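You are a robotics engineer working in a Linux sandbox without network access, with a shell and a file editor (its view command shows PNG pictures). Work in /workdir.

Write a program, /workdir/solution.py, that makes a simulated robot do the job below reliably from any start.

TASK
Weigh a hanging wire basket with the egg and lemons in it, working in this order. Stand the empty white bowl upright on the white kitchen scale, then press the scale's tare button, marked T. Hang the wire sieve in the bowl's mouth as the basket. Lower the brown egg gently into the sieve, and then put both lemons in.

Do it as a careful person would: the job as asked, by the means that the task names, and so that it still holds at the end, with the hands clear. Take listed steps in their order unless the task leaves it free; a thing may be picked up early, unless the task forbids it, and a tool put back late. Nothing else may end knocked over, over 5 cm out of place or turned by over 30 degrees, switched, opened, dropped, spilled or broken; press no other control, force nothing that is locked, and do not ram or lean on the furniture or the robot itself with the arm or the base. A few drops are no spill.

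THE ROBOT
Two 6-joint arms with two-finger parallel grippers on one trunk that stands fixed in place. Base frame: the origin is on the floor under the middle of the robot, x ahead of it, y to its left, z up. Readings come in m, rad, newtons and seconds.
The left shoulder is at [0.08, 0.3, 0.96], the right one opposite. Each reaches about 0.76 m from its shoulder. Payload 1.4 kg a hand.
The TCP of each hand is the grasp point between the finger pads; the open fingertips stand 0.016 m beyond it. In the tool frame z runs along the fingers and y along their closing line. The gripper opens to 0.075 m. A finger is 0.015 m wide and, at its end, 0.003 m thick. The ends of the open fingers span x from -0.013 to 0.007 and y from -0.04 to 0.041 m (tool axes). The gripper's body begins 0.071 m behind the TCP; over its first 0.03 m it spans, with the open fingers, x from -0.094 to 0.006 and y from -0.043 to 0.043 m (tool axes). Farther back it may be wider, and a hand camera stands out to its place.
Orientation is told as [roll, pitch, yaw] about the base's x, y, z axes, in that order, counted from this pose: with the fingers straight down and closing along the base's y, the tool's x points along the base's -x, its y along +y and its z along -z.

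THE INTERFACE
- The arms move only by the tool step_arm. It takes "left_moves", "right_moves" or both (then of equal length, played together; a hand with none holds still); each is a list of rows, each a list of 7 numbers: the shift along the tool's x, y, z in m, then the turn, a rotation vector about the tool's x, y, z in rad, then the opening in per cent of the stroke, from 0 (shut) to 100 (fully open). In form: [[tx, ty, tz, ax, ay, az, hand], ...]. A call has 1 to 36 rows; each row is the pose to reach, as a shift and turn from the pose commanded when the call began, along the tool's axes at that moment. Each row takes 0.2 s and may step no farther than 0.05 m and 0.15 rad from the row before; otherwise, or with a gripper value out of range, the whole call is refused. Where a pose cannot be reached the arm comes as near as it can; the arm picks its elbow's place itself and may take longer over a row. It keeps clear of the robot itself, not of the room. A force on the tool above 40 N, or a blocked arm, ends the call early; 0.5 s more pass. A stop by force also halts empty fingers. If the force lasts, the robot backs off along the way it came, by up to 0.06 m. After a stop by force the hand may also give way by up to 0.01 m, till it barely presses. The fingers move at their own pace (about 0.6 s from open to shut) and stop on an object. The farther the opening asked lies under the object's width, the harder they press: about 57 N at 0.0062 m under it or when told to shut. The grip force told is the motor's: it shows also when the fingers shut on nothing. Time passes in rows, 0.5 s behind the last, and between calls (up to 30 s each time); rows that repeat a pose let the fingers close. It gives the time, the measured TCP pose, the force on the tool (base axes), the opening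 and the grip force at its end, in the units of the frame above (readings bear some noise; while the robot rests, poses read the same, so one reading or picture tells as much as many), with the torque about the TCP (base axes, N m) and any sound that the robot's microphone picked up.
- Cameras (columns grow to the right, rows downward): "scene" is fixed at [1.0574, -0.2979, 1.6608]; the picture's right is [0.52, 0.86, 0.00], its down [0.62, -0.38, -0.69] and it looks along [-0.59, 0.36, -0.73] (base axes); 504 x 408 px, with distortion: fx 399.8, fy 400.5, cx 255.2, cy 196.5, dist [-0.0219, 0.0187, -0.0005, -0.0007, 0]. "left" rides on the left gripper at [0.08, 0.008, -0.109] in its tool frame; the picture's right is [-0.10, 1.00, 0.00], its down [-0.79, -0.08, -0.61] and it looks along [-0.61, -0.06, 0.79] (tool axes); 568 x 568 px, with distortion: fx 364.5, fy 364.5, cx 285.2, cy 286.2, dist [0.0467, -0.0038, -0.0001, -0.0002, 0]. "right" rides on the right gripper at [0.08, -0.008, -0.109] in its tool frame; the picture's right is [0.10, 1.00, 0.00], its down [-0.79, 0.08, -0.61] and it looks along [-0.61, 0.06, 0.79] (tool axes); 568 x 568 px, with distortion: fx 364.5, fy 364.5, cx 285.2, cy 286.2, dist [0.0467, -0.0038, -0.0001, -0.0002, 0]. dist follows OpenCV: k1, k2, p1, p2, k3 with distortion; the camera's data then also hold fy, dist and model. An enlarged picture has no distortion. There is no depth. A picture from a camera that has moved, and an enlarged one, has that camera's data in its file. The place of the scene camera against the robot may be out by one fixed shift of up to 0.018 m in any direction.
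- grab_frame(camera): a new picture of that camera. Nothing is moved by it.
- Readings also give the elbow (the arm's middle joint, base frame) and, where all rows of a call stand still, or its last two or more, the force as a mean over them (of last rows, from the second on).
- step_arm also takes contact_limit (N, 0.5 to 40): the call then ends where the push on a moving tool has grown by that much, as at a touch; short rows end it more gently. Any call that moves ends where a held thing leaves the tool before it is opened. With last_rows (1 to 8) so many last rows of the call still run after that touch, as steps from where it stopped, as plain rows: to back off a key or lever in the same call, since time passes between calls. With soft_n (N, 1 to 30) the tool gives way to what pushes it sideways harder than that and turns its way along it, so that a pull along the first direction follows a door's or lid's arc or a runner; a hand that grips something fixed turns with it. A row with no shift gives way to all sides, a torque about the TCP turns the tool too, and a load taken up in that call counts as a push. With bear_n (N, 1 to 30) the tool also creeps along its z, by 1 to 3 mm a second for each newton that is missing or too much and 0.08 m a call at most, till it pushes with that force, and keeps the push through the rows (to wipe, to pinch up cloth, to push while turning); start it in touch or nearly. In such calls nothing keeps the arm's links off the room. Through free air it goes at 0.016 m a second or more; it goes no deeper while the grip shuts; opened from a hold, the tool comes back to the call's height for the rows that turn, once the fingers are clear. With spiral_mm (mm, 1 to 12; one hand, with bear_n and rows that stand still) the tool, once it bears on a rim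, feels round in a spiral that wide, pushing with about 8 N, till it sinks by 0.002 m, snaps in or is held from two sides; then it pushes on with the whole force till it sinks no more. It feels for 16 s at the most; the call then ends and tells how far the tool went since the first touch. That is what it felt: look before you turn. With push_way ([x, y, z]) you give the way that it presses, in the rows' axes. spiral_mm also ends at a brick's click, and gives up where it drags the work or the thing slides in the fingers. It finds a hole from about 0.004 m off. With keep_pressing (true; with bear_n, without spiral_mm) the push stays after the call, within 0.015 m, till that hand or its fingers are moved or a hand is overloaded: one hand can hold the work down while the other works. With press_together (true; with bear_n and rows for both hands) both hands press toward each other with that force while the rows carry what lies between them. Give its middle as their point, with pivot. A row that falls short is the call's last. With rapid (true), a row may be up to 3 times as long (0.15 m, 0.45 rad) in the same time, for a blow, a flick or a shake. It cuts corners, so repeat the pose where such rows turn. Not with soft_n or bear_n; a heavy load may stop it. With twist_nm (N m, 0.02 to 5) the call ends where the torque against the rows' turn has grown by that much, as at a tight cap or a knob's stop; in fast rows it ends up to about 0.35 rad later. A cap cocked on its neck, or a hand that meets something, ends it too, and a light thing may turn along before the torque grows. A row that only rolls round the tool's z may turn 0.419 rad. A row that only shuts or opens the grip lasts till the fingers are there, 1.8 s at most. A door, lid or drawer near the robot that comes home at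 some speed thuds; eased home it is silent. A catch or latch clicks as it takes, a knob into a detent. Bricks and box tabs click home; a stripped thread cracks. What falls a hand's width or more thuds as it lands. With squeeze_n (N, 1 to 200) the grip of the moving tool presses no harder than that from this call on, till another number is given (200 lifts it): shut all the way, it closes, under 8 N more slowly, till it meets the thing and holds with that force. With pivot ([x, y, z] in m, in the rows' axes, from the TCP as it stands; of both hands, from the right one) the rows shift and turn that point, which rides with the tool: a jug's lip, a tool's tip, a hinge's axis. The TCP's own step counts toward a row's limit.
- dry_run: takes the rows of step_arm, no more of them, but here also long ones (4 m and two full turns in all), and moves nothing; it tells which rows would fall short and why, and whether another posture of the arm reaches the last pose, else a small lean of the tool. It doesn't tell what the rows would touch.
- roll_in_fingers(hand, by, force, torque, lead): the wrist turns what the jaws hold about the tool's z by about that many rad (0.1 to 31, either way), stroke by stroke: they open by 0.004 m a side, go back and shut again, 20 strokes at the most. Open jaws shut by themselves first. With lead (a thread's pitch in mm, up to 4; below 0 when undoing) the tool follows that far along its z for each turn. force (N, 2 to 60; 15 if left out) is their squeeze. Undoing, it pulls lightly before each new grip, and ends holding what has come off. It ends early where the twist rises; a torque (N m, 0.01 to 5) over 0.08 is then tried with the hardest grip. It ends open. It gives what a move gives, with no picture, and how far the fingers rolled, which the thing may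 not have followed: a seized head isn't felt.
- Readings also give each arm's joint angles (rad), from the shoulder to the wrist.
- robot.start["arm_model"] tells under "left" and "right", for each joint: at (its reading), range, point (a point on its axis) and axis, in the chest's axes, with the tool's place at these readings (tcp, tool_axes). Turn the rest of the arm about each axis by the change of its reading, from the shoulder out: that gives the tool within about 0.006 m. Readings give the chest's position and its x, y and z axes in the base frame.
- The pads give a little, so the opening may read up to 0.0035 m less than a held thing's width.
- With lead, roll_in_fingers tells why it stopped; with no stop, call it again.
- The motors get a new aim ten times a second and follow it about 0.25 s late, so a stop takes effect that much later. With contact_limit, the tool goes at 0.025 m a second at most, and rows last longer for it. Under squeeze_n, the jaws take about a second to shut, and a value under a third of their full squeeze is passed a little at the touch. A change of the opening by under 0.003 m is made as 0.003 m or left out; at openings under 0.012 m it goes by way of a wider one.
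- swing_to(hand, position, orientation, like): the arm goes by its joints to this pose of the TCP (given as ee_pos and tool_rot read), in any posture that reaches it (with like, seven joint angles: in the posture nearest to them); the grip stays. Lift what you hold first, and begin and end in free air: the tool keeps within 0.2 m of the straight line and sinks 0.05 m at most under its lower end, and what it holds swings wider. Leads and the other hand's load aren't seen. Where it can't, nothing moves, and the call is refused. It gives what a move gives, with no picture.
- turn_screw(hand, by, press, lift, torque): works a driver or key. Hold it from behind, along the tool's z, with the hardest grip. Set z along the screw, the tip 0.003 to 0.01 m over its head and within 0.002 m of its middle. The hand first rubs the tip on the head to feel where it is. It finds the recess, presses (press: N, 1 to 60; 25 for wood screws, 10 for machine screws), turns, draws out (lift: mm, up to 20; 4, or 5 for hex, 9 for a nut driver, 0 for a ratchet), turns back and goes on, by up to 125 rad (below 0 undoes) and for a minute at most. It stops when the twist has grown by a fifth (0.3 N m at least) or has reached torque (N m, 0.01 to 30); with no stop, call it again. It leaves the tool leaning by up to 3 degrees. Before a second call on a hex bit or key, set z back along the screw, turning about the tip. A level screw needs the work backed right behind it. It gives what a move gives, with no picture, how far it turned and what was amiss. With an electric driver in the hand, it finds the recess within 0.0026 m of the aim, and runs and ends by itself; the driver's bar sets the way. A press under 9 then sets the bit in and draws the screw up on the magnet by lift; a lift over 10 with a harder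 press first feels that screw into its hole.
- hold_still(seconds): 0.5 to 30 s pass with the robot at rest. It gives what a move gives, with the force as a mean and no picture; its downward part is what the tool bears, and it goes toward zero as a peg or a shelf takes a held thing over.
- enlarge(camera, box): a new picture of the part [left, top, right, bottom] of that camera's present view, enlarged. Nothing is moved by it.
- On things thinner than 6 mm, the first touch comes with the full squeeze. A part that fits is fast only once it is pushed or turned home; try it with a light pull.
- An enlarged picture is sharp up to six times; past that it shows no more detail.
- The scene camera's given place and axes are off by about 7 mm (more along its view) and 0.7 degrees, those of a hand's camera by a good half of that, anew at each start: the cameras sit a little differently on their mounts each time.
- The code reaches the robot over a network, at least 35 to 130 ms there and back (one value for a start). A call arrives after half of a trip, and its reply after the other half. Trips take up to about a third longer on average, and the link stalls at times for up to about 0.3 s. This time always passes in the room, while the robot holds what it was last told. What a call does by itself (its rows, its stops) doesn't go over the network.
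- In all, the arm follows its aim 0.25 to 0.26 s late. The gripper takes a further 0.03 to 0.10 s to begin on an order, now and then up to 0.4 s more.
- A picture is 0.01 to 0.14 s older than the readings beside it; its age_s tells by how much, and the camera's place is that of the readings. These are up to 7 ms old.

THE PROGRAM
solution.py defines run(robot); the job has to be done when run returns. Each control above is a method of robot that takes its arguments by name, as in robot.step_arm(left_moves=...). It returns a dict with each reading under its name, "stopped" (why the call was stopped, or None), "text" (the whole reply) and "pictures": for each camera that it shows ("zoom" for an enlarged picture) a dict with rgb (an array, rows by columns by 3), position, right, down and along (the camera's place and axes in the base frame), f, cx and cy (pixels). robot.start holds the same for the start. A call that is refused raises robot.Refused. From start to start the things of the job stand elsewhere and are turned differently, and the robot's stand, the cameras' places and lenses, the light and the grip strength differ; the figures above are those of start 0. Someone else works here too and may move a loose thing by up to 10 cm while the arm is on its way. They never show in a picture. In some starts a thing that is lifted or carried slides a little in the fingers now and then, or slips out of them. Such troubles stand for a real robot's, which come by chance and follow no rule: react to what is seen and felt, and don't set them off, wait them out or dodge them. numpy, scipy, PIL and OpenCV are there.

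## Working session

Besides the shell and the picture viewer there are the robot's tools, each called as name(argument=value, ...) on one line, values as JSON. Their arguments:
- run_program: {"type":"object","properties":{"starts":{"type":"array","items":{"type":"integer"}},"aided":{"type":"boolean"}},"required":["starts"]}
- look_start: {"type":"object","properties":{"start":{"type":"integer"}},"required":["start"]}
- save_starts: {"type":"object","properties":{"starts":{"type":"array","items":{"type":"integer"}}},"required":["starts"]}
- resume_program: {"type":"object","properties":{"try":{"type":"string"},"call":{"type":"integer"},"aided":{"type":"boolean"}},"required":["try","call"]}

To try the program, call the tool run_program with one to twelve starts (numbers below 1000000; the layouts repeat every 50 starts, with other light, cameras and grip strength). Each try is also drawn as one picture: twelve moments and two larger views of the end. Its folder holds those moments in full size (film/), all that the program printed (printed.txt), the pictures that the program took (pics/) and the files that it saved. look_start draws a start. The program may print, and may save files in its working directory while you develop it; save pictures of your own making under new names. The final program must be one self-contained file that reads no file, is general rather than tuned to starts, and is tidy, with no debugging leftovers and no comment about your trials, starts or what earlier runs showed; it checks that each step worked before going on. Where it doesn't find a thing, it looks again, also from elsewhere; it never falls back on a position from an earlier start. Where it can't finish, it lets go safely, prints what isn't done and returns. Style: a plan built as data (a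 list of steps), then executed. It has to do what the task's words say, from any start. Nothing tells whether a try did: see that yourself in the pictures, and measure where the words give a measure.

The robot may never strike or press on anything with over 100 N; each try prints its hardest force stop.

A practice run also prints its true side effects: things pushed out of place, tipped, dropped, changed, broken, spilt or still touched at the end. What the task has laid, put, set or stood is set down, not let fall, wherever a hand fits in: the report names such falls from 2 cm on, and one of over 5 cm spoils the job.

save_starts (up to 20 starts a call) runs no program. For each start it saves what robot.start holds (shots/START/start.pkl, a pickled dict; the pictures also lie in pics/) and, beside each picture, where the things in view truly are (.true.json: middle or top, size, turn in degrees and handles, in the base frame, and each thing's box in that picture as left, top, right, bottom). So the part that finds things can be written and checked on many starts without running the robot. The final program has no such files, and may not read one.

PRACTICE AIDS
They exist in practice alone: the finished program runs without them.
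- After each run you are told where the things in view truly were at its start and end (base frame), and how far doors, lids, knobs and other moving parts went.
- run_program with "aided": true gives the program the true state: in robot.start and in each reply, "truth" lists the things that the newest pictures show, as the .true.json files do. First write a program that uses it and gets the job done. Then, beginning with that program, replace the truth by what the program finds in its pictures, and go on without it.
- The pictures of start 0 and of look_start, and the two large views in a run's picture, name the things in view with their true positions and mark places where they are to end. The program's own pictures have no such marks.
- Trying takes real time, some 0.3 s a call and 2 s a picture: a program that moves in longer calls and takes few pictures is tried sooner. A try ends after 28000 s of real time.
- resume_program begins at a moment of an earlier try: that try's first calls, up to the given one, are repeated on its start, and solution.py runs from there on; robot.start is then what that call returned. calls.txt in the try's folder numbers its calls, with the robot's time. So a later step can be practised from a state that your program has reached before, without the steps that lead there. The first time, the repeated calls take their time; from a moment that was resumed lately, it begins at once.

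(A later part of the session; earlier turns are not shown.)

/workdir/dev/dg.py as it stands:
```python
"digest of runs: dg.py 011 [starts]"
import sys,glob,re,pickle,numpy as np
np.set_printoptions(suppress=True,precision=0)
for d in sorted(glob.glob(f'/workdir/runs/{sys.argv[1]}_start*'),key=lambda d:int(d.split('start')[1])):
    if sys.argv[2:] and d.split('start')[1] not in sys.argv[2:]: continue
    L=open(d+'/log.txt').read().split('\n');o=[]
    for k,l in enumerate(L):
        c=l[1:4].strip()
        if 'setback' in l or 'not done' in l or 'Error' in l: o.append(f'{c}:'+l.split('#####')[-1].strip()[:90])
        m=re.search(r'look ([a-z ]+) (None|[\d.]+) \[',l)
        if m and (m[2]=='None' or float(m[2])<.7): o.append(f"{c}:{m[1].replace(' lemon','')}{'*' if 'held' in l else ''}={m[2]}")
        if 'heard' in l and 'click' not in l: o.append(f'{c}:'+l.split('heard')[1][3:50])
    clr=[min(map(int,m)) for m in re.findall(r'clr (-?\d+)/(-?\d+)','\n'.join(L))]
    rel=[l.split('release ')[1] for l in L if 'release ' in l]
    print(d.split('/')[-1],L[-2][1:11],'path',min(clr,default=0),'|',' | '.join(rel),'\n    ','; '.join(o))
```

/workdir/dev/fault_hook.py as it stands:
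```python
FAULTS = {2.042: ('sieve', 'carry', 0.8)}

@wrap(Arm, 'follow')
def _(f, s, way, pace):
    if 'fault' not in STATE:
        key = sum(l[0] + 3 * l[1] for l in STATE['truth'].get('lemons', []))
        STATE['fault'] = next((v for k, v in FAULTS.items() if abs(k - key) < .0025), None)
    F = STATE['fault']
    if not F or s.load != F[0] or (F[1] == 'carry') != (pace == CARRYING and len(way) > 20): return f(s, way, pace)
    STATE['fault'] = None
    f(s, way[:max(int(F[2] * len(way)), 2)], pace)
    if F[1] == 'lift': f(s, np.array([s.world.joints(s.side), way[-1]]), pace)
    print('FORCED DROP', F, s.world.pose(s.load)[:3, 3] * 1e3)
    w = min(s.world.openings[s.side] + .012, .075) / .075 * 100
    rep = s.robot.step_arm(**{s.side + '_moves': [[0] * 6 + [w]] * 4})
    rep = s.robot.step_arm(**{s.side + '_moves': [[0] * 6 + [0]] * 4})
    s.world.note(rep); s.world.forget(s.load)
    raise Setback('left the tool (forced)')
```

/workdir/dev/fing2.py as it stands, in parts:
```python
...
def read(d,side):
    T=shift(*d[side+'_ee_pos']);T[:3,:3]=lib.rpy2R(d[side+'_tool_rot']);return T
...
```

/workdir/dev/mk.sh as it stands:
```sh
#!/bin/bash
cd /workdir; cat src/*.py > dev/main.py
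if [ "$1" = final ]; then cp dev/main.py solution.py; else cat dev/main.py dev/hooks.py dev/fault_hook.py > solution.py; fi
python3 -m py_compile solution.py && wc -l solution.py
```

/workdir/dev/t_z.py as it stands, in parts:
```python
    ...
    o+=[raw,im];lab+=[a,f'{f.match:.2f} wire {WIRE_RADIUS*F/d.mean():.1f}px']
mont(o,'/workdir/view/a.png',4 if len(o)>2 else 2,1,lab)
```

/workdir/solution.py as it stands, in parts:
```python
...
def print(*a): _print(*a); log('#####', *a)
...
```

```bash
cd /workdir && python3 dev/dg.py 023 && awk '/FORCED/{f=1} f' runs/023_start301/log.txt | cut -c1-200 | head -50
```

```text
023_start301 255 514.2] path 5 | bow d3,-0 c31 | sie d3,-2 c59 | egg d4,-5 c4 | fir d2,-28 c10 | sec d8,-31 c8 
     106:'thud')]; 107:setback: left the tool (forced); 177:egg*=None; 252:egg=None
023_start310 225 397.5] path 13 | bow d1,-0 c30 | sie d1,0 c62 | egg d9,-1 c3 | fir d11,-28 c9 | sec d14,-36 c10 
     167:first*=0.69
023_start313 245 421.3] path 19 | bow d2,-0 c34 | sie d2,1 c48 | egg d2,-6 c5 | fir d3,-23 c6 | sec d15,-33 c9 
     38:setback: the bowl has moved; 201:first*=None
023_start317 243 406.4] path 34 | bow d3,-0 c38 | sie d2,-1 c48 | egg d6,-5 c1 | fir d30,-30 c7 | sec d4,-35 c4 
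     220:second*=0.56; 229:second*=0.62
[105 183.0] ##### FORCED DROP ('sieve', 'carry', 0.8) [ 570.5  -22.8 1140.7]
[106 184.6]    !! None [('heard', 'thud')]
[107 186.3] ##### setback: left the tool (forced)
[107 186.3] ##### bring the empty hands above the things
[108 187.7]   fingers right 20 F [-0.7 -0.3  0.5] w 19.9 g 0.1 moved [2.6 2.  3.2]
[109 189.3]   slide right by [-33.1  -5.5  21.8] 0deg -> off [ 2.4  3.3 -2.8] 0.2 F [ 0.8 -0.8 -3.4] w 19.9 g 0.0
[110 191.4]   fingers right 75 F [1.9 2.3 4.2] w 75.0 g 0.1 moved [-1.  -1.3  2.7]
[110 191.4] ##### find the things
[111 195.6]   travel right to [ 229.2 -469.2 1093.4] tilt 37 off [-1.  -2.6  4.1] 0.8 clr 72/99 F [3.5 0.1 4.4] w 75.0 g 0.1
[113 195.6] look sieve 0.92 [s113:1.00/0.92/0.5] at [572.7  10.3 970.2] yaw 22 tilt 32.5 err [-0.8  5.   2.2]
[113 195.6] find sieve [] at [572.7  10.3 970.2] yaw 22 tilt 32.5 err [-0.8  5.   2.2]
[114 232.7]   travel right to [ 439.9  -72.1 1119.5] tilt 28 off [-4.1  2.1 -0.7] 1.0 clr 57/99 F [-7.  -4.7 -8. ] w 75.0 g 0.0
[115 232.7] look sieve 1.0 [r115:0.95/0.89/1.2 r115:0.95/0.94/1.4] at [572.5   7.3 973.7] yaw 21 tilt 33.3 err [-1.5  3.1  4.3]
[116 240.4]   travel right to [ 416.   -38.9 1121.3] tilt 28 off [ 0.3  0.2 -4.3] 1.1 clr 87/99 F [-6.3 -2.8 -6.7] w 75.0 g 0.1
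[117 240.4] look sieve 1.0 [r117:0.93/0.98/0.8] at [572.9   7.8 973.6] yaw 21 tilt 33.6 err [-1.2  3.8  3.8]
[117 240.4] ##### hang the sieve in the bowl
[118 244.9]   travel right to [ 229.2 -469.2 1093.4] tilt 37 off [-4.4  0.9  0.9] 0.9 clr 54/99 F [2.8 0.3 5.1] w 75.0 g 0.1
[119 244.9] plan grasp sieve left 5.4 tilt 68
[119 244.9] plan grasp sieve right 4.8 tilt 68
[120 250.3]   fingers right 52 F [0.6 1.  0.8] w 52.1 g 0.0 moved [-0.8 -0.5 -0.7]
[121 257.1]   travel right to [359.4 -41.4 990. ] tilt 68 off [1.5 0.4 2.1] 0.5 clr 45/99 F [ 0.2 -1.4  1.1] w 52.1 g 0.0
[123 257.1] look sieve 0.92 [s123:0.93/0.91/0.7 r122:0.65/0.92/2.0] at [572.4   8.  972.6] yaw 21 tilt 33.5 err [-1.7  4.3  2.9]
[123 257.1] plan grasp sieve right 4.8 tilt 68
[124 261.0]   slide right by [ 31.8   7.  -14.6] 1deg -> off [-3.  -2.1 -4.3] 0.7 F [-3.  -1.8 -0.5] w 52.1 g 0.0
[125 261.9]   slide right by [3.  2.1 4.3] 1deg -> off [ 0.8  0.8 -0. ] 0.4 F [-3.3 -4.1 -0.6] w 52.1 g 0.0
[127 261.9] look sieve 0.93 [s127:0.79/0.93/0.7 r126:0.63/0.83/1.2 r126:0.63/0.83/1.3] at [572.5   8.2 972.3] yaw 21 tilt 33.5 err [-1.6  4.5  2.6]
[128 263.6]   slide right by [20.7  1.8 -8.9] 0deg -> off [-1.1 -0.9 -1.3] 0.1 F [-2.6 -2.3  1.3] w 52.1 g 0.0
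[129 264.7]   slide right by [12.1  2.6 -3.2] 0deg -> off [-0.2  0.7  0.7] 0.3 F [-3.7 -3.5 -0.1] w 52.1 g 0.0
[131 264.7] look sieve 0.98 [s131:0.70/0.98/0.8 r130:0.60/0.84/0.2 r130:0.60/0.84/0.3] at [572.5   8.2 972.4] yaw 21 tilt 33.5 err [-1.7  4.4  2.6]
[132 267.9]   fingers right 0 F [-3.8 -2.8  0.1] w 25.3 g 53.5 moved [1.4 0.7 0.7]
[133 269.3]   slide right by [ 0.  0. 30.] 0deg -> off [ -2.3  -3.9 -19.5] 3.6 F [ 0.1 -0.1 -4.6] w 25.3 g 52.9
[134 270.6]   slide right by [ 2.3  3.9 19.5] 4deg -> off [-2.5 -1.4 -3.2] 1.2 F [-0.4 -0.9 -4.4] w 25.3 g 53.3
[136 270.6] look sieve 0.94 [s136:0.73/0.94/0.5 r135:0.30/0.74/0.6 r135:0.29/0.73/1.3 r135:0.30/0.83/1.3] at [570.1   7.9 994.4] yaw 22 tilt 32.5 err [-1.6  5.7  1.6] held [-64.4   0.4 138.5] [  -0.7 
[136 270.6] slid sie [ 1.7 -0.3  0. ]
[136 270.6] plan delivery sieve 0.5 tilt 36 rel [ 0.2  0.  36. ]
[137 279.9]   travel right to [ 398.7  -13.4 1126.8] tilt 42 off [-9.  -3.1 14.6] 3.1 clr 90/5 F [ -6.2  -6.5 -11.5] w 25.3 g 52.4
[139 279.9] look sieve 0.92 [s139:0.68/0.17/1.1 s139:0.65/0.92/2.0 r138:0.26/0.00/0.5 r138:0.37/0.19/1.5 r138:0.38/0.89/1.3 r138:0.43/0.85/1.8] at [ 514.1    8.6 1059.9] yaw 10 tilt 4.6 err [-0.2  2.2
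[139 279.9] look bowl 1.0 [r138:1.00/1.00/1.9] at [530.4   9.6 921. ] yaw 4 tilt 0.5 err [-4.6  1.6  3. ]
[139 279.9] plan delivery sieve 0.1 tilt 48 rel [-0.1 -0.  36. ]
[140 282.3]   slide right by [ 9.3  8.4 -0.7] 5deg -> off [ 1.6 -3.   1.2] 0.3 F [1.4 0.4 0.7] w 25.3 g 52.6
[141 284.8]   slide right by [ -1.6   3.  -78.2] 0deg -> off [ 5.1  4.2 -5.8] 1.1 F [3.3 3.3 1.7] w 25.3 g 53.3
[143 284.8] look sieve 0.9 [s143:0.71/0.83/0.7 r142:0.41/0.90/1.0 r142:0.47/0.72/1.8] at [535.   11.1 980.8] yaw 7 tilt 1.8 err [0.2 4.9 1.9] held [-35.4  -0.3 148.7] [   0.4 -131.7   -0.5]
[144 286.8]   slide right by [ -6.2  -4.2 -26.1] 2deg -> off [2.2 1.  2.1] 1.4 F [4.1 5.1 2.9] w 25.3 g 53.1
[145 287.6]   slide right by [-2.2 -1.  -2.1] 1deg -> off [1.4 0.9 1.2] 0.8 F [ 1.7  0.8 -1.1] w 25.3 g 53.1
[146 288.7]   slide right by [ -7.3  -0.1 -10.5] 2deg -> off [5.7 1.  9. ] 2.0 F [3.3 3.2 1.5] w 25.3 g 53.2
[147 291.5]   fingers right 50 F [ 0.3 -0.2  0.1] w 50.2 g 0.0 moved [ 0.3 -0.4 -0.4]
[148 293.6]   slide right by [-44.6  -6.6  39.6] 0deg -> off [-2.8  0.3 -5.4] 1.2 F [ 0.5 -1.  -2.1] w 50.2 g 0.0
[149 295.2]   fingers right 75 F [ 0.1 -1.3 -2.6] w 75.0 g 0.0 moved [0.  0.  3.1]
[150 303.9]   travel right to [ 469.   -58.6 1121.8] tilt 32 off [-2.5 -0.4  5.7] 1.2 clr 42/99 F [-4.  -2.6 -5. ] w 75.0 g 0.1
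[152 303.9] look sieve 0.97 [s152:0.60/0.97/0.5 r151:0.58/0.93/0.6 r151:0.58/0.93/1.0] at [533.5   8.4 959.2] yaw 8 tilt 2.6 err [0.1 2.4 2.8]
```

View /workdir/runs/023_start301/film.png

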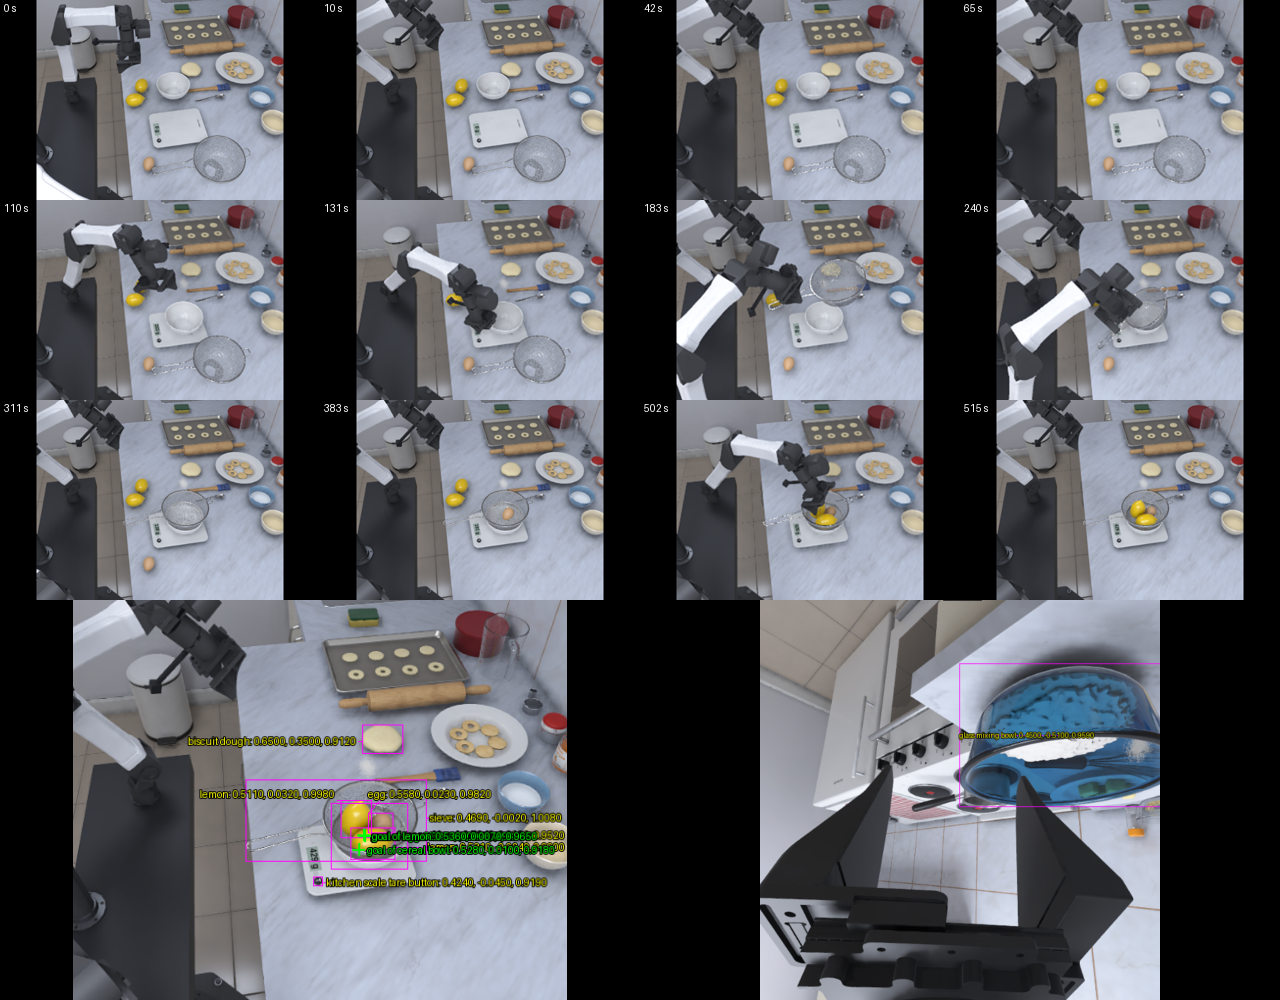

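```bash
cd /workdir && python3 dev/faults.py && dev/mk.sh final && cmp solution.py <(cat src/*.py) && echo "final = src only"; awk 'length>120' solution.py | wc -l; grep -nE "truth|pickle|open\(|imwrite|FORCED|STATE|TODO|debug|trial|start[0-9]" solution.py; echo "--- prints"; grep -n "print(" solution.py; python3 -m pyflakes solution.py 2>&1 | head; python3 - <<'EOF'
import ast,re,collections
s=open('/workdir/solution.py').read(); t=ast.parse(s)
words=collections.Counter(re.findall(r'[A-Za-z_]\w*',s))
names=set()
for n in ast.walk(t):
    if isinstance(n,(ast.FunctionDef,ast.ClassDef)): names.add(n.name)
    if isinstance(n,ast.Name) and isinstance(n.ctx,ast.Store): names.add(n.id)
    if isinstance(n,ast.Attribute) and isinstance(n.ctx,ast.Store): names.add(n.attr)
    if isinstance(n,ast.alias): names.add(n.asname or n.name)
print('named only once:',[n for n in names if words[n]==1])
EOF
md5sum solution.py; cp solution.py /tmp/final_v1.py
```

```text
{}
1760 solution.py
final = src only
0
936:    trials = random.uniform(low, high, (5 * count, len(low)))
938:        trials[0] = first
939:    kept, costs = trials[:0], np.zeros(0)
941:        kept, costs = np.r_[kept, trials], np.r_[costs, cost(*trials.T)]
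946:        trials = np.clip(one + 0.6 * (two - three) + jitter * (random.random(one.shape) < 0.5), low, high)
--- prints
1752:        print(step.words)
1756:            print("setback:", setback)
1760:    print("not done: " + "; ".join(step.words for step in undone) if undone else "all done")
python3.13: No module named pyflakes
named only once: []
d78c7c0a6c72648d5db48923466e5233  solution.py
```

```bash
cd /workdir && sed -i 's/\btrials\b/samples/g' src/f_planner.py && dev/mk.sh final && awk 'length>120' solution.py | wc -l && sed -n 931,948p solution.py && cp solution.py /tmp/final_v1.py && md5sum solution.py
```

```text
1760 solution.py
0


def best_of(cost, ranges, rounds=16, count=160, first=None):
    """The values within ranges that cost least, and their cost, by differential evolution."""
    random, (low, high) = np.random.default_rng(0), np.transpose(ranges)
    samples = random.uniform(low, high, (5 * count, len(low)))
    if first is not None:
        samples[0] = first
    kept, costs = samples[:0], np.zeros(0)
    for _ in range(rounds):
        kept, costs = np.r_[kept, samples], np.r_[costs, cost(*samples.T)]
        order = np.argsort(costs)[:count // 8]
        kept, costs = kept[order], costs[order]
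        one, two, three = kept[random.integers(len(kept), size=(3, count))]
        jitter = random.normal(size=one.shape) * (high - low) * random.choice((0.003, 0.02, 0.1), (count, 1))
        samples = np.clip(one + 0.6 * (two - three) + jitter * (random.random(one.shape) < 0.5), low, high)
    return kept[0], costs[0]

284bde2162aa8599bbbc2377050153ea  solution.py
```

run_program(starts=[20,21,22,23,24,25,26,27,28,29])

```text
start 20: the program ran to its end; ended at 414 s after 247 calls; force stops 0; side effects: none; picture: runs/024_start20/film.png
truly, at the start (base frame, m): cereal bowl middle [0.63, 0.21, 0.934], turned -180.0 degrees; kitchen scale pan top [0.628, 0.01, 0.918], turned -90.0 degrees; kitchen scale tare button middle [0.524, -0.045, 0.919], slid to -0.0 (shut 0.0, open 0.002); sieve middle [0.65, -0.19, 0.946], turned -180.0 degrees; egg middle [0.47, -0.14, 0.92], turned -22.0 degrees; lemon middle [0.454, 0.171, 0.928]; lemon middle [0.422, 0.34, 0.929]; glass mixing bowl middle [0.55, -0.51, 0.959], turned -90.0 degrees; top baking unit drawer middle [0.634, -0.338, 0.771], slid to 0.0 (shut 0.0, open 0.475); kitchen scale middle [0.61, 0.01, 0.909], turned -90.0 degrees; right baking cupboard door middle [0.436, 0.184, 0.506], turned to 0.0 degrees (shut 0.0, open 108.0); second baking unit drawer middle [0.634, -0.338, 0.629], slid to 0.0 (shut 0.0, open 0.475)
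truly, at the end (base frame, m): cereal bowl middle [0.616, 0.008, 0.952], turned -176.0 degrees; kitchen scale tare button middle [0.524, -0.045, 0.919], slid to -0.0 (shut 0.0, open 0.002); sieve middle [0.551, -0.001, 1.009], turned -172.0 degrees; egg middle [0.649, 0.013, 0.983], turned -82.0 degrees; lemon middle [0.609, 0.04, 0.992]; lemon middle [0.617, -0.024, 0.991]; glass mixing bowl middle [0.55, -0.51, 0.959], turned -90.0 degrees
truly, parts that move: kitchen scale tare button slides from 0 (shut) to 2 (open) mm: -0 at the start, -0 to 1.7 on the way, -0 at the end; top baking unit drawer slides from 0 (shut) to 475 (open) mm: 0 at the start, 0 to 0 on the way, 0 at the end; right baking cupboard door turns from 0 (shut) to 108 (open) degrees: 0 at the start, 0 to 0 on the way, 0 at the end; second baking unit drawer slides from 0 (shut) to 475 (open) mm: 0 at the start, 0 to 0 on the way, 0 at the end
bring the empty hands above the things
find the things
stand the bowl on the scale
press the tare button
hang the sieve in the bowl
lower the egg into the sieve
put the first lemon in
put the second lemon in
draw back and look the result over
all done

start 21: the program ran to its end; ended at 527 s after 302 calls; force stops 0; side effects: none; picture: runs/024_start21/film.png
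truly, at the start (base frame, m): cereal bowl middle [0.58, 0.16, 0.934], turned -180.0 degrees; kitchen scale pan top [0.578, -0.04, 0.918], turned -90.0 degrees; kitchen scale tare button middle [0.474, -0.095, 0.919], slid to -0.0 (shut 0.0, open 0.002); sieve middle [0.6, -0.24, 0.946], turned -180.0 degrees; egg middle [0.42, -0.19, 0.92], turned -22.0 degrees; lemon middle [0.413, 0.124, 0.928]; lemon middle [0.506, 0.304, 0.929]; top baking unit drawer middle [0.584, -0.388, 0.771], slid to 0.0 (shut 0.0, open 0.475); glass mixing bowl middle [0.5, -0.56, 0.959], turned -90.0 degrees; kitchen scale middle [0.56, -0.04, 0.909], turned -90.0 degrees; second baking unit drawer middle [0.584, -0.388, 0.629], slid to 0.0 (shut 0.0, open 0.475); biscuit dough middle [0.7, 0.3, 0.912]; right baking cupboard door middle [0.386, 0.134, 0.506], turned to 0.0 degrees (shut 0.0, open 108.0)
truly, at the end (base frame, m): cereal bowl middle [0.573, -0.04, 0.952], turned -175.0 degrees; kitchen scale tare button middle [0.474, -0.095, 0.919], slid to -0.0 (shut 0.0, open 0.002); sieve middle [0.508, -0.046, 1.007], turned -175.0 degrees; egg middle [0.601, -0.025, 0.983], turned -65.0 degrees; lemon middle [0.557, -0.01, 0.995]; lemon middle [0.579, -0.073, 0.993]; glass mixing bowl middle [0.5, -0.56, 0.959], turned -90.0 degrees; top baking unit drawer middle [0.584, -0.388, 0.771], slid to 0.0 (shut 0.0, open 0.475)
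truly, parts that move: kitchen scale tare button slides from 0 (shut) to 2 (open) mm: -0 at the start, -0 to 1.8 on the way, -0 at the end; top baking unit drawer slides from 0 (shut) to 475 (open) mm: 0 at the start, 0 to 0 on the way, 0 at the end; second baking unit drawer slides from 0 (shut) to 475 (open) mm: 0 at the start, 0 to 0 on the way, 0 at the end; right baking cupboard door turns from 0 (shut) to 108 (open) degrees: 0 at the start, 0 to 0 on the way, 0 at the end
bring the empty hands above the things
find the things
stand the bowl on the scale
setback: the bowl is not where it was
bring the empty hands above the things
find the things
stand the bowl on the scale
press the tare button
setback: the scale has moved
bring the empty hands above the things
press the tare button
hang the sieve in the bowl
lower the egg into the sieve
put the first lemon in
put the second lemon in
draw back and look the result over
all done

start 22: the program ran to its end; ended at 407 s after 232 calls; force stops 0; side effects: none; picture: runs/024_start22/film.png
truly, at the start (base frame, m): cereal bowl middle [0.58, 0.21, 0.934], turned -180.0 degrees; kitchen scale pan top [0.578, 0.01, 0.918], turned -90.0 degrees; kitchen scale tare button middle [0.474, -0.045, 0.919], slid to -0.0 (shut 0.0, open 0.002); sieve middle [0.6, -0.19, 0.946], turned -180.0 degrees; egg middle [0.42, -0.14, 0.92], turned -22.0 degrees; lemon middle [0.401, 0.189, 0.928]; lemon middle [0.538, 0.338, 0.929]; glass mixing bowl middle [0.5, -0.51, 0.959], turned -90.0 degrees; top baking unit drawer middle [0.584, -0.338, 0.771], slid to 0.0 (shut 0.0, open 0.475); second baking unit drawer middle [0.584, -0.338, 0.629], slid to 0.0 (shut 0.0, open 0.475); kitchen scale middle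 [0.56, 0.01, 0.909], turned -90.0 degrees; biscuit dough middle [0.7, 0.35, 0.912]; right baking cupboard door middle [0.386, 0.184, 0.506], turned to 0.0 degrees (shut 0.0, open 108.0); whisk middle [0.689, -0.502, 0.922], turned 62.0 degrees
truly, at the end (base frame, m): cereal bowl middle [0.574, 0.009, 0.952], turned 158.0 degrees; kitchen scale tare button middle [0.474, -0.045, 0.919], slid to -0.0 (shut 0.0, open 0.002); sieve middle [0.509, 0.003, 1.009], turned -175.0 degrees; egg middle [0.602, 0.025, 0.983], turned -53.0 degrees; lemon middle [0.559, 0.039, 1.002]; lemon middle [0.575, -0.022, 0.992]; glass mixing bowl middle [0.5, -0.51, 0.959], turned -90.0 degrees; top baking unit drawer middle [0.584, -0.338, 0.771], slid to 0.0 (shut 0.0, open 0.475); whisk middle [0.689, -0.502, 0.922], turned 62.0 degrees
truly, parts that move: kitchen scale tare button slides from 0 (shut) to 2 (open) mm: -0 at the start, -0 to 2 on the way, -0 at the end; top baking unit drawer slides from 0 (shut) to 475 (open) mm: 0 at the start, 0 to 0 on the way, 0 at the end; second baking unit drawer slides from 0 (shut) to 475 (open) mm: 0 at the start, 0 to 0 on the way, 0 at the end; right baking cupboard door turns from 0 (shut) to 108 (open) degrees: 0 at the start, 0 to 0 on the way, 0 at the end
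bring the empty hands above the things
find the things
stand the bowl on the scale
press the tare button
hang the sieve in the bowl
lower the egg into the sieve
put the first lemon in
put the second lemon in
draw back and look the result over
all done

start 23: the program ran to its end; ended at 183 s after 109 calls; force stops 0; side effects: none; picture: runs/024_start23/film.png
truly, at the start (base frame, m): cereal bowl middle [0.58, 0.21, 0.934], turned -180.0 degrees; kitchen scale pan top [0.578, 0.01, 0.918], turned -90.0 degrees; kitchen scale tare button middle [0.474, -0.045, 0.919], slid to -0.0 (shut 0.0, open 0.002); sieve middle [0.6, -0.19, 0.946], turned -180.0 degrees; egg middle [0.42, -0.14, 0.92], turned -22.0 degrees; lemon middle [0.417, 0.18, 0.928]; lemon middle [0.447, 0.404, 0.929]; glass mixing bowl middle [0.5, -0.51, 0.959], turned -90.0 degrees; top baking unit drawer middle [0.584, -0.338, 0.771], slid to 0.0 (shut 0.0, open 0.475); second baking unit drawer middle [0.584, -0.338, 0.629], slid to 0.0 (shut 0.0, open 0.475); kitchen scale middle [0.56, 0.01, 0.909], turned -90.0 degrees; biscuit dough middle [0.7, 0.35, 0.912]; right baking cupboard door middle [0.386, 0.184, 0.506], turned to 0.0 degrees (shut 0.0, open 108.0); whisk middle [0.689, -0.502, 0.922], turned 62.0 degrees
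truly, at the end (base frame, m): cereal bowl middle [0.574, 0.007, 0.952], turned 160.0 degrees; kitchen scale pan top [0.578, 0.01, 0.918], turned -90.0 degrees; kitchen scale tare button middle [0.474, -0.045, 0.919], slid to -0.0 (shut 0.0, open 0.002); sieve middle [0.514, -0.174, 0.939], turned -177.0 degrees; egg middle [0.418, -0.138, 0.92], turned -23.0 degrees; lemon middle [0.417, 0.18, 0.928]; lemon middle [0.447, 0.404, 0.929]; glass mixing bowl middle [0.5, -0.51, 0.959], turned -90.0 degrees; top baking unit drawer middle [0.584, -0.338, 0.771], slid to 0.0 (shut 0.0, open 0.475)
truly, parts that move: kitchen scale tare button slides from 0 (shut) to 2 (open) mm: -0 at the start, -0 to 1.6 on the way, -0 at the end; top baking unit drawer slides from 0 (shut) to 475 (open) mm: 0 at the start, 0 to 0 on the way, 0 at the end; second baking unit drawer slides from 0 (shut) to 475 (open) mm: 0 at the start, 0 to 0 on the way, 0 at the end; right baking cupboard door turns from 0 (shut) to 108 (open) degrees: 0 at the start, 0 to 0 on the way, 0 at the end
bring the empty hands above the things
find the things
stand the bowl on the scale
press the tare button
hang the sieve in the bowl
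setback: neither arm can get there
hang the sieve in the bowl
setback: neither arm can get there
hang the sieve in the bowl
setback: neither arm can get there
hang the sieve in the bowl
setback: neither arm can get there
hang the sieve in the bowl
setback: neither arm can get there
not done: hang the sieve in the bowl; lower the egg into the sieve; put the first lemon in; put the second lemon in; draw back and look the result over

start 24: the program ran to its end; ended at 469 s after 248 calls; force stops 0; side effects: none; picture: runs/024_start24/film.png
truly, at the start (base frame, m): cereal bowl middle [0.63, 0.21, 0.934], turned -180.0 degrees; kitchen scale pan top [0.628, 0.01, 0.918], turned -90.0 degrees; kitchen scale tare button middle [0.524, -0.045, 0.919], slid to -0.0 (shut 0.0, open 0.002); sieve middle [0.65, -0.19, 0.946], turned -180.0 degrees; egg middle [0.47, -0.14, 0.92], turned -22.0 degrees; lemon middle [0.447, 0.029, 0.928]; lemon middle [0.451, 0.162, 0.929]; glass mixing bowl middle [0.55, -0.51, 0.959], turned -90.0 degrees; top baking unit drawer middle [0.634, -0.338, 0.771], slid to 0.0 (shut 0.0, open 0.475); right baking cupboard door middle [0.436, 0.184, 0.506], turned to 0.0 degrees (shut 0.0, open 108.0); second baking unit drawer middle [0.634, -0.338, 0.629], slid to 0.0 (shut 0.0, open 0.475); kitchen scale middle [0.61, 0.01, 0.909], turned -90.0 degrees; biscuit dough middle [0.75, 0.35, 0.912]
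truly, at the end (base frame, m): cereal bowl middle [0.617, 0.007, 0.952], turned 174.0 degrees; kitchen scale tare button middle [0.524, -0.045, 0.919], slid to -0.0 (shut 0.0, open 0.002); sieve middle [0.556, -0.016, 1.009], turned -160.0 degrees; egg middle [0.629, 0.031, 0.981], turned -39.0 degrees; lemon middle [0.585, -0.002, 0.997]; lemon middle [0.645, -0.015, 0.994]; glass mixing bowl middle [0.55, -0.51, 0.959], turned -90.0 degrees
truly, parts that move: kitchen scale tare button slides from 0 (shut) to 2 (open) mm: -0 at the start, -0 to 0.8 on the way, -0 at the end; top baking unit drawer slides from 0 (shut) to 475 (open) mm: 0 at the start, 0 to 0 on the way, 0 at the end; right baking cupboard door turns from 0 (shut) to 108 (open) degrees: 0 at the start, 0 to 0 on the way, 0 at the end; second baking unit drawer slides from 0 (shut) to 475 (open) mm: 0 at the start, 0 to 0 on the way, 0 at the end
bring the empty hands above the things
find the things
stand the bowl on the scale
press the tare button
hang the sieve in the bowl
lower the egg into the sieve
put the first lemon in
put the second lemon in
draw back and look the result over
all done

start 25: the program ran to its end; ended at 416 s after 232 calls; force stops 0; side effects: none; picture: runs/024_start25/film.png
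truly, at the start (base frame, m): cereal bowl middle [0.58, 0.21, 0.934], turned -180.0 degrees; kitchen scale pan top [0.578, 0.01, 0.918], turned -90.0 degrees; kitchen scale tare button middle [0.474, -0.045, 0.919], slid to -0.0 (shut 0.0, open 0.002); sieve middle [0.6, -0.19, 0.946], turned -180.0 degrees; egg middle [0.42, -0.14, 0.92], turned -22.0 degrees; lemon middle [0.387, 0.18, 0.928]; lemon middle [0.523, 0.372, 0.929]; glass mixing bowl middle [0.5, -0.51, 0.959], turned -90.0 degrees; top baking unit drawer middle [0.584, -0.338, 0.771], slid to 0.0 (shut 0.0, open 0.475); second baking unit drawer middle [0.584, -0.338, 0.629], slid to 0.0 (shut 0.0, open 0.475); kitchen scale middle [0.56, 0.01, 0.909], turned -90.0 degrees; biscuit dough middle [0.7, 0.35, 0.912]; right baking cupboard door middle [0.386, 0.184, 0.506], turned to 0.0 degrees (shut 0.0, open 108.0); whisk middle [0.689, -0.502, 0.922], turned 62.0 degrees
truly, at the end (base frame, m): cereal bowl middle [0.569, 0.011, 0.952], turned 157.0 degrees; kitchen scale tare button middle [0.474, -0.045, 0.919], slid to -0.0 (shut 0.0, open 0.002); sieve middle [0.504, 0.003, 1.01], turned -173.0 degrees; egg middle [0.604, 0.012, 0.983], turned -33.0 degrees; lemon middle [0.567, 0.048, 0.998]; lemon middle [0.561, -0.019, 0.991]; glass mixing bowl middle [0.5, -0.51, 0.959], turned -90.0 degrees; top baking unit drawer middle [0.584, -0.338, 0.771], slid to 0.0 (shut 0.0, open 0.475); whisk middle [0.689, -0.502, 0.922], turned 62.0 degrees
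truly, parts that move: kitchen scale tare button slides from 0 (shut) to 2 (open) mm: -0 at the start, -0 to -0 on the way, -0 at the end; top baking unit drawer slides from 0 (shut) to 475 (open) mm: 0 at the start, 0 to 0 on the way, 0 at the end; second baking unit drawer slides from 0 (shut) to 475 (open) mm: 0 at the start, 0 to 0 on the way, 0 at the end; right baking cupboard door turns from 0 (shut) to 108 (open) degrees: 0 at the start, 0 to 0 on the way, 0 at the end
bring the empty hands above the things
find the things
stand the bowl on the scale
press the tare button
hang the sieve in the bowl
lower the egg into the sieve
put the first lemon in
put the second lemon in
draw back and look the result over
all done

start 26: the program ran to its end; ended at 416 s after 241 calls; force stops 0; side effects: none; picture: runs/024_start26/film.png
truly, at the start (base frame, m): cereal bowl middle [0.58, 0.16, 0.934], turned -180.0 degrees; kitchen scale pan top [0.578, -0.04, 0.918], turned -90.0 degrees; kitchen scale tare button middle [0.474, -0.095, 0.919], slid to -0.0 (shut 0.0, open 0.002); sieve middle [0.6, -0.24, 0.946], turned -180.0 degrees; egg middle [0.42, -0.19, 0.92], turned -22.0 degrees; lemon middle [0.394, 0.118, 0.928]; lemon middle [0.435, 0.297, 0.929]; top baking unit drawer middle [0.584, -0.388, 0.771], slid to 0.0 (shut 0.0, open 0.475); glass mixing bowl middle [0.5, -0.56, 0.959], turned -90.0 degrees; kitchen scale middle [0.56, -0.04, 0.909], turned -90.0 degrees; second baking unit drawer middle [0.584, -0.388, 0.629], slid to 0.0 (shut 0.0, open 0.475); biscuit dough middle [0.7, 0.3, 0.912]; right baking cupboard door middle [0.386, 0.134, 0.506], turned to 0.0 degrees (shut 0.0, open 108.0)
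truly, at the end (base frame, m): cereal bowl middle [0.577, -0.041, 0.952], turned 142.0 degrees; kitchen scale tare button middle [0.474, -0.095, 0.919], slid to -0.0 (shut 0.0, open 0.002); sieve middle [0.512, -0.047, 1.01], turned -175.0 degrees; egg middle [0.603, -0.015, 0.982], turned -126.0 degrees; lemon middle [0.583, -0.071, 0.989]; lemon middle [0.557, -0.018, 1.002]; glass mixing bowl middle [0.5, -0.56, 0.959], turned -90.0 degrees; top baking unit drawer middle [0.584, -0.388, 0.771], slid to 0.0 (shut 0.0, open 0.475); biscuit dough middle [0.7, 0.3, 0.912]
truly, parts that move: kitchen scale tare button slides from 0 (shut) to 2 (open) mm: -0 at the start, -0 to 1.6 on the way, -0 at the end; top baking unit drawer slides from 0 (shut) to 475 (open) mm: 0 at the start, 0 to 0 on the way, 0 at the end; second baking unit drawer slides from 0 (shut) to 475 (open) mm: 0 at the start, 0 to 0 on the way, 0 at the end; right baking cupboard door turns from 0 (shut) to 108 (open) degrees: 0 at the start, 0 to 0 on the way, 0 at the end
bring the empty hands above the things
find the things
stand the bowl on the scale
press the tare button
hang the sieve in the bowl
lower the egg into the sieve
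put the first lemon in
put the second lemon in
draw back and look the result over
all done

start 27: the program ran to its end; ended at 401 s after 222 calls; force stops 0; side effects: none; picture: runs/024_start27/film.png
truly, at the start (base frame, m): cereal bowl middle [0.53, 0.16, 0.934], turned -180.0 degrees; kitchen scale pan top [0.528, -0.04, 0.918], turned -90.0 degrees; kitchen scale tare button middle [0.424, -0.095, 0.919], slid to -0.0 (shut 0.0, open 0.002); sieve middle [0.55, -0.24, 0.946], turned -180.0 degrees; egg middle [0.37, -0.19, 0.92], turned -22.0 degrees; lemon middle [0.359, 0.176, 0.928]; lemon middle [0.369, 0.265, 0.929]; glass mixing bowl middle [0.45, -0.56, 0.959], turned -90.0 degrees; biscuit dough middle [0.65, 0.3, 0.912]; top baking unit drawer middle [0.534, -0.388, 0.771], slid to 0.0 (shut 0.0, open 0.475); kitchen scale middle [0.51, -0.04, 0.909], turned -90.0 degrees; whisk middle [0.639, -0.552, 0.922], turned 62.0 degrees
truly, at the end (base frame, m): cereal bowl middle [0.529, -0.043, 0.952], turned 152.0 degrees; kitchen scale pan top [0.528, -0.04, 0.918], turned -90.0 degrees; kitchen scale tare button middle [0.424, -0.095, 0.919], slid to -0.0 (shut 0.0, open 0.002); sieve middle [0.464, -0.048, 1.01], turned -176.0 degrees; egg middle [0.563, -0.044, 0.982], turned -96.0 degrees; lemon middle [0.525, -0.073, 0.99]; lemon middle [0.53, -0.008, 0.995]; glass mixing bowl middle [0.45, -0.56, 0.959], turned -90.0 degrees; biscuit dough middle [0.65, 0.3, 0.912]; top baking unit drawer middle [0.534, -0.388, 0.771], slid to 0.0 (shut 0.0, open 0.475); whisk middle [0.639, -0.552, 0.922], turned 62.0 degrees
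truly, parts that move: kitchen scale tare button slides from 0 (shut) to 2 (open) mm: -0 at the start, -0 to 1.8 on the way, -0 at the end; top baking unit drawer slides from 0 (shut) to 475 (open) mm: 0 at the start, 0 to 0 on the way, 0 at the end; right baking cupboard door turns from 0 (shut) to 108 (open) degrees: 0 at the start, 0 to 0 on the way, 0 at the end
find the things
stand the bowl on the scale
press the tare button
hang the sieve in the bowl
lower the egg into the sieve
put the first lemon in
put the second lemon in
draw back and look the result over
all done

start 28: the program ran to its end; ended at 428 s after 236 calls; force stops 0; side effects: none; picture: runs/024_start28/film.png
truly, at the start (base frame, m): cereal bowl middle [0.68, 0.06, 0.934], turned -180.0 degrees; kitchen scale pan top [0.678, -0.14, 0.918], turned -90.0 degrees; kitchen scale tare button middle [0.574, -0.195, 0.919], slid to -0.0 (shut 0.0, open 0.002); sieve middle [0.7, -0.34, 0.946], turned -180.0 degrees; egg middle [0.52, -0.29, 0.92], turned -22.0 degrees; lemon middle [0.476, -0.051, 0.928]; lemon middle [0.488, 0.25, 0.929]; kitchen scale middle [0.66, -0.14, 0.909], turned -90.0 degrees; top baking unit drawer middle [0.684, -0.488, 0.771], slid to 0.0 (shut 0.0, open 0.475); glass mixing bowl middle [0.6, -0.66, 0.959], turned -90.0 degrees; second baking unit drawer middle [0.684, -0.488, 0.629], slid to 0.0 (shut 0.0, open 0.475)
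truly, at the end (base frame, m): cereal bowl middle [0.666, -0.139, 0.952], turned 161.0 degrees; kitchen scale tare button middle [0.574, -0.195, 0.919], slid to -0.0 (shut 0.0, open 0.002); sieve middle [0.601, -0.144, 1.008], turned -176.0 degrees; egg middle [0.691, -0.162, 0.982], turned -50.0 degrees; lemon middle [0.684, -0.11, 0.992]; lemon middle [0.631, -0.147, 0.993]
truly, parts that move: kitchen scale tare button slides from 0 (shut) to 2 (open) mm: -0 at the start, -0 to 0.8 on the way, -0 at the end; top baking unit drawer slides from 0 (shut) to 475 (open) mm: 0 at the start, 0 to 0 on the way, 0 at the end; second baking unit drawer slides from 0 (shut) to 475 (open) mm: 0 at the start, 0 to 0 on the way, 0 at the end; right baking cupboard door turns from 0 (shut) to 108 (open) degrees: 0 at the start, 0 to 0 on the way, 0 at the end
bring the empty hands above the things
find the things
stand the bowl on the scale
press the tare button
hang the sieve in the bowl
lower the egg into the sieve
put the first lemon in
put the second lemon in
draw back and look the result over
all done

start 29: the program ran to its end; ended at 417 s after 242 calls; force stops 0; side effects: none; picture: runs/024_start29/film.png
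truly, at the start (base frame, m): cereal bowl middle [0.602, 0.187, 0.934], turned -4.0 degrees; kitchen scale pan top [0.628, -0.09, 0.918], turned -90.0 degrees; kitchen scale tare button middle [0.524, -0.145, 0.919], slid to -0.0 (shut 0.0, open 0.002); sieve middle [0.65, -0.29, 0.946], turned -180.0 degrees; egg middle [0.47, -0.24, 0.92], turned -22.0 degrees; lemon middle [0.43, 0.007, 0.928]; lemon middle [0.455, 0.262, 0.929]; kitchen scale middle [0.61, -0.09, 0.909], turned -90.0 degrees; top baking unit drawer middle [0.634, -0.438, 0.771], slid to 0.0 (shut 0.0, open 0.475); glass mixing bowl middle [0.55, -0.61, 0.959], turned -90.0 degrees; second baking unit drawer middle [0.634, -0.438, 0.629], slid to 0.0 (shut 0.0, open 0.475); biscuit dough middle [0.75, 0.25, 0.912]
truly, at the end (base frame, m): cereal bowl middle [0.615, -0.089, 0.952], turned 5.0 degrees; kitchen scale tare button middle [0.524, -0.145, 0.919], slid to -0.0 (shut 0.0, open 0.002); sieve middle [0.55, -0.094, 1.007], turned -177.0 degrees; egg middle [0.646, -0.081, 0.983], turned -60.0 degrees; lemon middle [0.619, -0.123, 0.993]; lemon middle [0.601, -0.062, 0.99]; glass mixing bowl middle [0.55, -0.61, 0.959], turned -90.0 degrees
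truly, parts that move: kitchen scale tare button slides from 0 (shut) to 2 (open) mm: -0 at the start, -0 to 2 on the way, -0 at the end; top baking unit drawer slides from 0 (shut) to 475 (open) mm: 0 at the start, 0 to 0 on the way, 0 at the end; second baking unit drawer slides from 0 (shut) to 475 (open) mm: 0 at the start, 0 to 0 on the way, 0 at the end; right baking cupboard door turns from 0 (shut) to 108 (open) degrees: 0 at the start, 0 to 0 on the way, 0 at the end
bring the empty hands above the things
find the things
stand the bowl on the scale
press the tare button
hang the sieve in the bowl
lower the egg into the sieve
put the first lemon in
put the second lemon in
draw back and look the result over
all done
```

View /workdir/runs/024_start23/film.png

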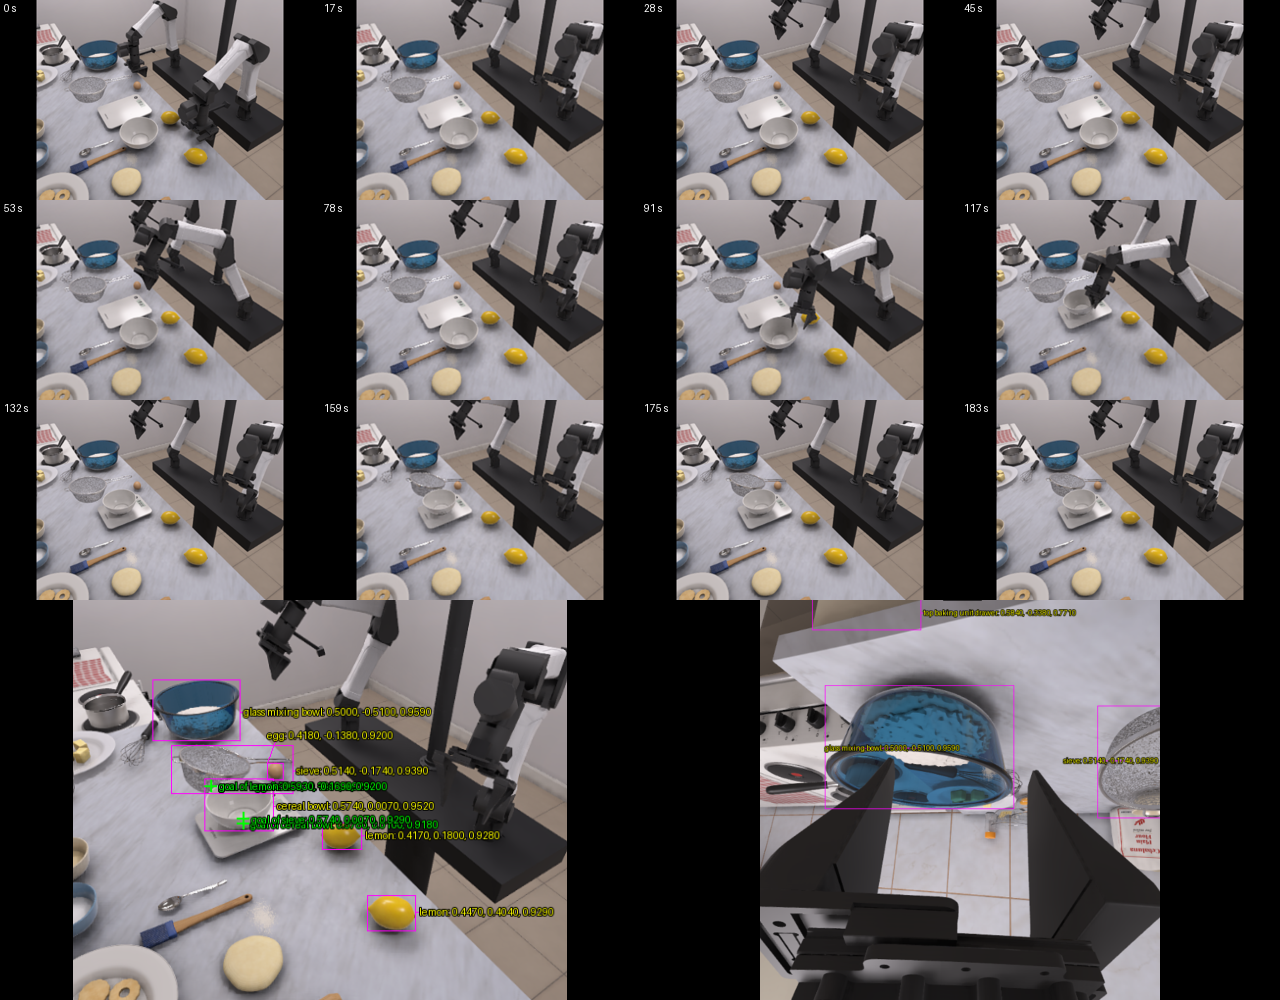

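```bash
cd /workdir/runs/024_start23 && ls . film | head -40; ls pics | tail -12; tail -22 calls.txt | cut -c1-160; echo; cd ../024_start25; grep -n -i "click" calls.txt | cut -c1-200; ls pics | wc -l; ls pics | tail -8
```

```text
.:
calls.txt
film
film.png
pics
printed.txt
solution.py

film:
00_0s.png
01_17s.png
02_28s.png
03_45s.png
04_53s.png
05_78s.png
06_91s.png
07_117s.png
08_132s.png
09_159s.png
10_175s.png
11_183s.png
123_scene.json
123_scene.png
124_zoom.json
124_zoom.png
125_scene.json
125_scene.png
126_zoom.json
126_zoom.png
127_scene.json
127_scene.png
128_zoom.json
128_zoom.png
88 145.5 s step_arm
89 146.3 s step_arm
90 147.1 s step_arm
91 148.1 s step_arm
92 148.9 s step_arm
93 150.4 s step_arm
94 152.2 s step_arm
95 154.2 s step_arm
96 154.3 s grab_frame
97 155.6 s step_arm
98 159.1 s step_arm
99 159.2 s grab_frame
100 159.5 s enlarge
101 159.7 s enlarge
102 171.2 s grab_frame
103 171.4 s enlarge
104 175.3 s grab_frame
105 175.5 s enlarge
106 179.1 s grab_frame
107 179.3 s enlarge
108 183.1 s grab_frame
109 183.3 s enlarge

200
263_zoom.json
263_zoom.png
264_zoom.json
264_zoom.png
265_zoom.json
265_zoom.png
267_scene.json
267_scene.png
```

```bash
cd /workdir/runs/024_start23 && sed -n 70,101p calls.txt | tr '\n' ';'; echo; ls pics/*.png | tail -26 | tr '\n' ' '; python3 - <<'EOF'
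import glob,cv2,numpy as np
fs=sorted(glob.glob('pics/*.png'))
fs=[f for f in fs if 88<=int(f.split('/')[1][:3])<=124]
ims=[]
for f in fs[-20:]:
    im=cv2.imread(f); h,w=im.shape[:2]; s=300/max(h,w); im=cv2.resize(im,(int(w*s),int(h*s)),interpolation=cv2.INTER_AREA)
    c=np.zeros((300,300,3),np.uint8); c[:im.shape[0],:im.shape[1]]=im
    cv2.putText(c,f.split('/')[1][:-4],(4,16),0,.55,(0,255,255),2); ims.append(c)
while len(ims)%5: ims.append(np.zeros_like(ims[0]))
cv2.imwrite('/workdir/view/a.png',np.vstack([np.hstack(ims[i:i+5]) for i in range(0,len(ims),5)]))
EOF
```

```text
70 119.6 s step_arm;71 121.7 s step_arm;72 122.9 s step_arm;73 125.7 s step_arm;74 127.7 s step_arm;75 127.8 s grab_frame;76 127.9 s enlarge;77 131.7 s step_arm;78 131.8 s grab_frame;79 136.1 s step_arm;80 140.7 s step_arm;81 140.8 s grab_frame;82 142.3 s step_arm;83 142.4 s grab_frame;84 142.5 s enlarge;85 144.0 s step_arm;86 144.1 s grab_frame;87 144.2 s enlarge;88 145.5 s step_arm;89 146.3 s step_arm;90 147.1 s step_arm;91 148.1 s step_arm;92 148.9 s step_arm;93 150.4 s step_arm;94 152.2 s step_arm;95 154.2 s step_arm;96 154.3 s grab_frame;97 155.6 s step_arm;98 159.1 s step_arm;99 159.2 s grab_frame;100 159.5 s enlarge;101 159.7 s enlarge;
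pics/070_zoom.png pics/073_left.png pics/074_zoom.png pics/075_zoom.png pics/079_left.png pics/080_zoom.png pics/090_left.png pics/091_zoom.png pics/094_scene.png pics/098_right.png pics/100_right.png pics/101_zoom.png pics/103_right.png pics/104_zoom.png pics/114_right.png pics/118_scene.png pics/119_zoom.png pics/120_zoom.png pics/121_scene.png pics/122_zoom.png pics/123_scene.png pics/124_zoom.png pics/125_scene.png pics/126_zoom.png pics/127_scene.png pics/128_zoom.png 
```

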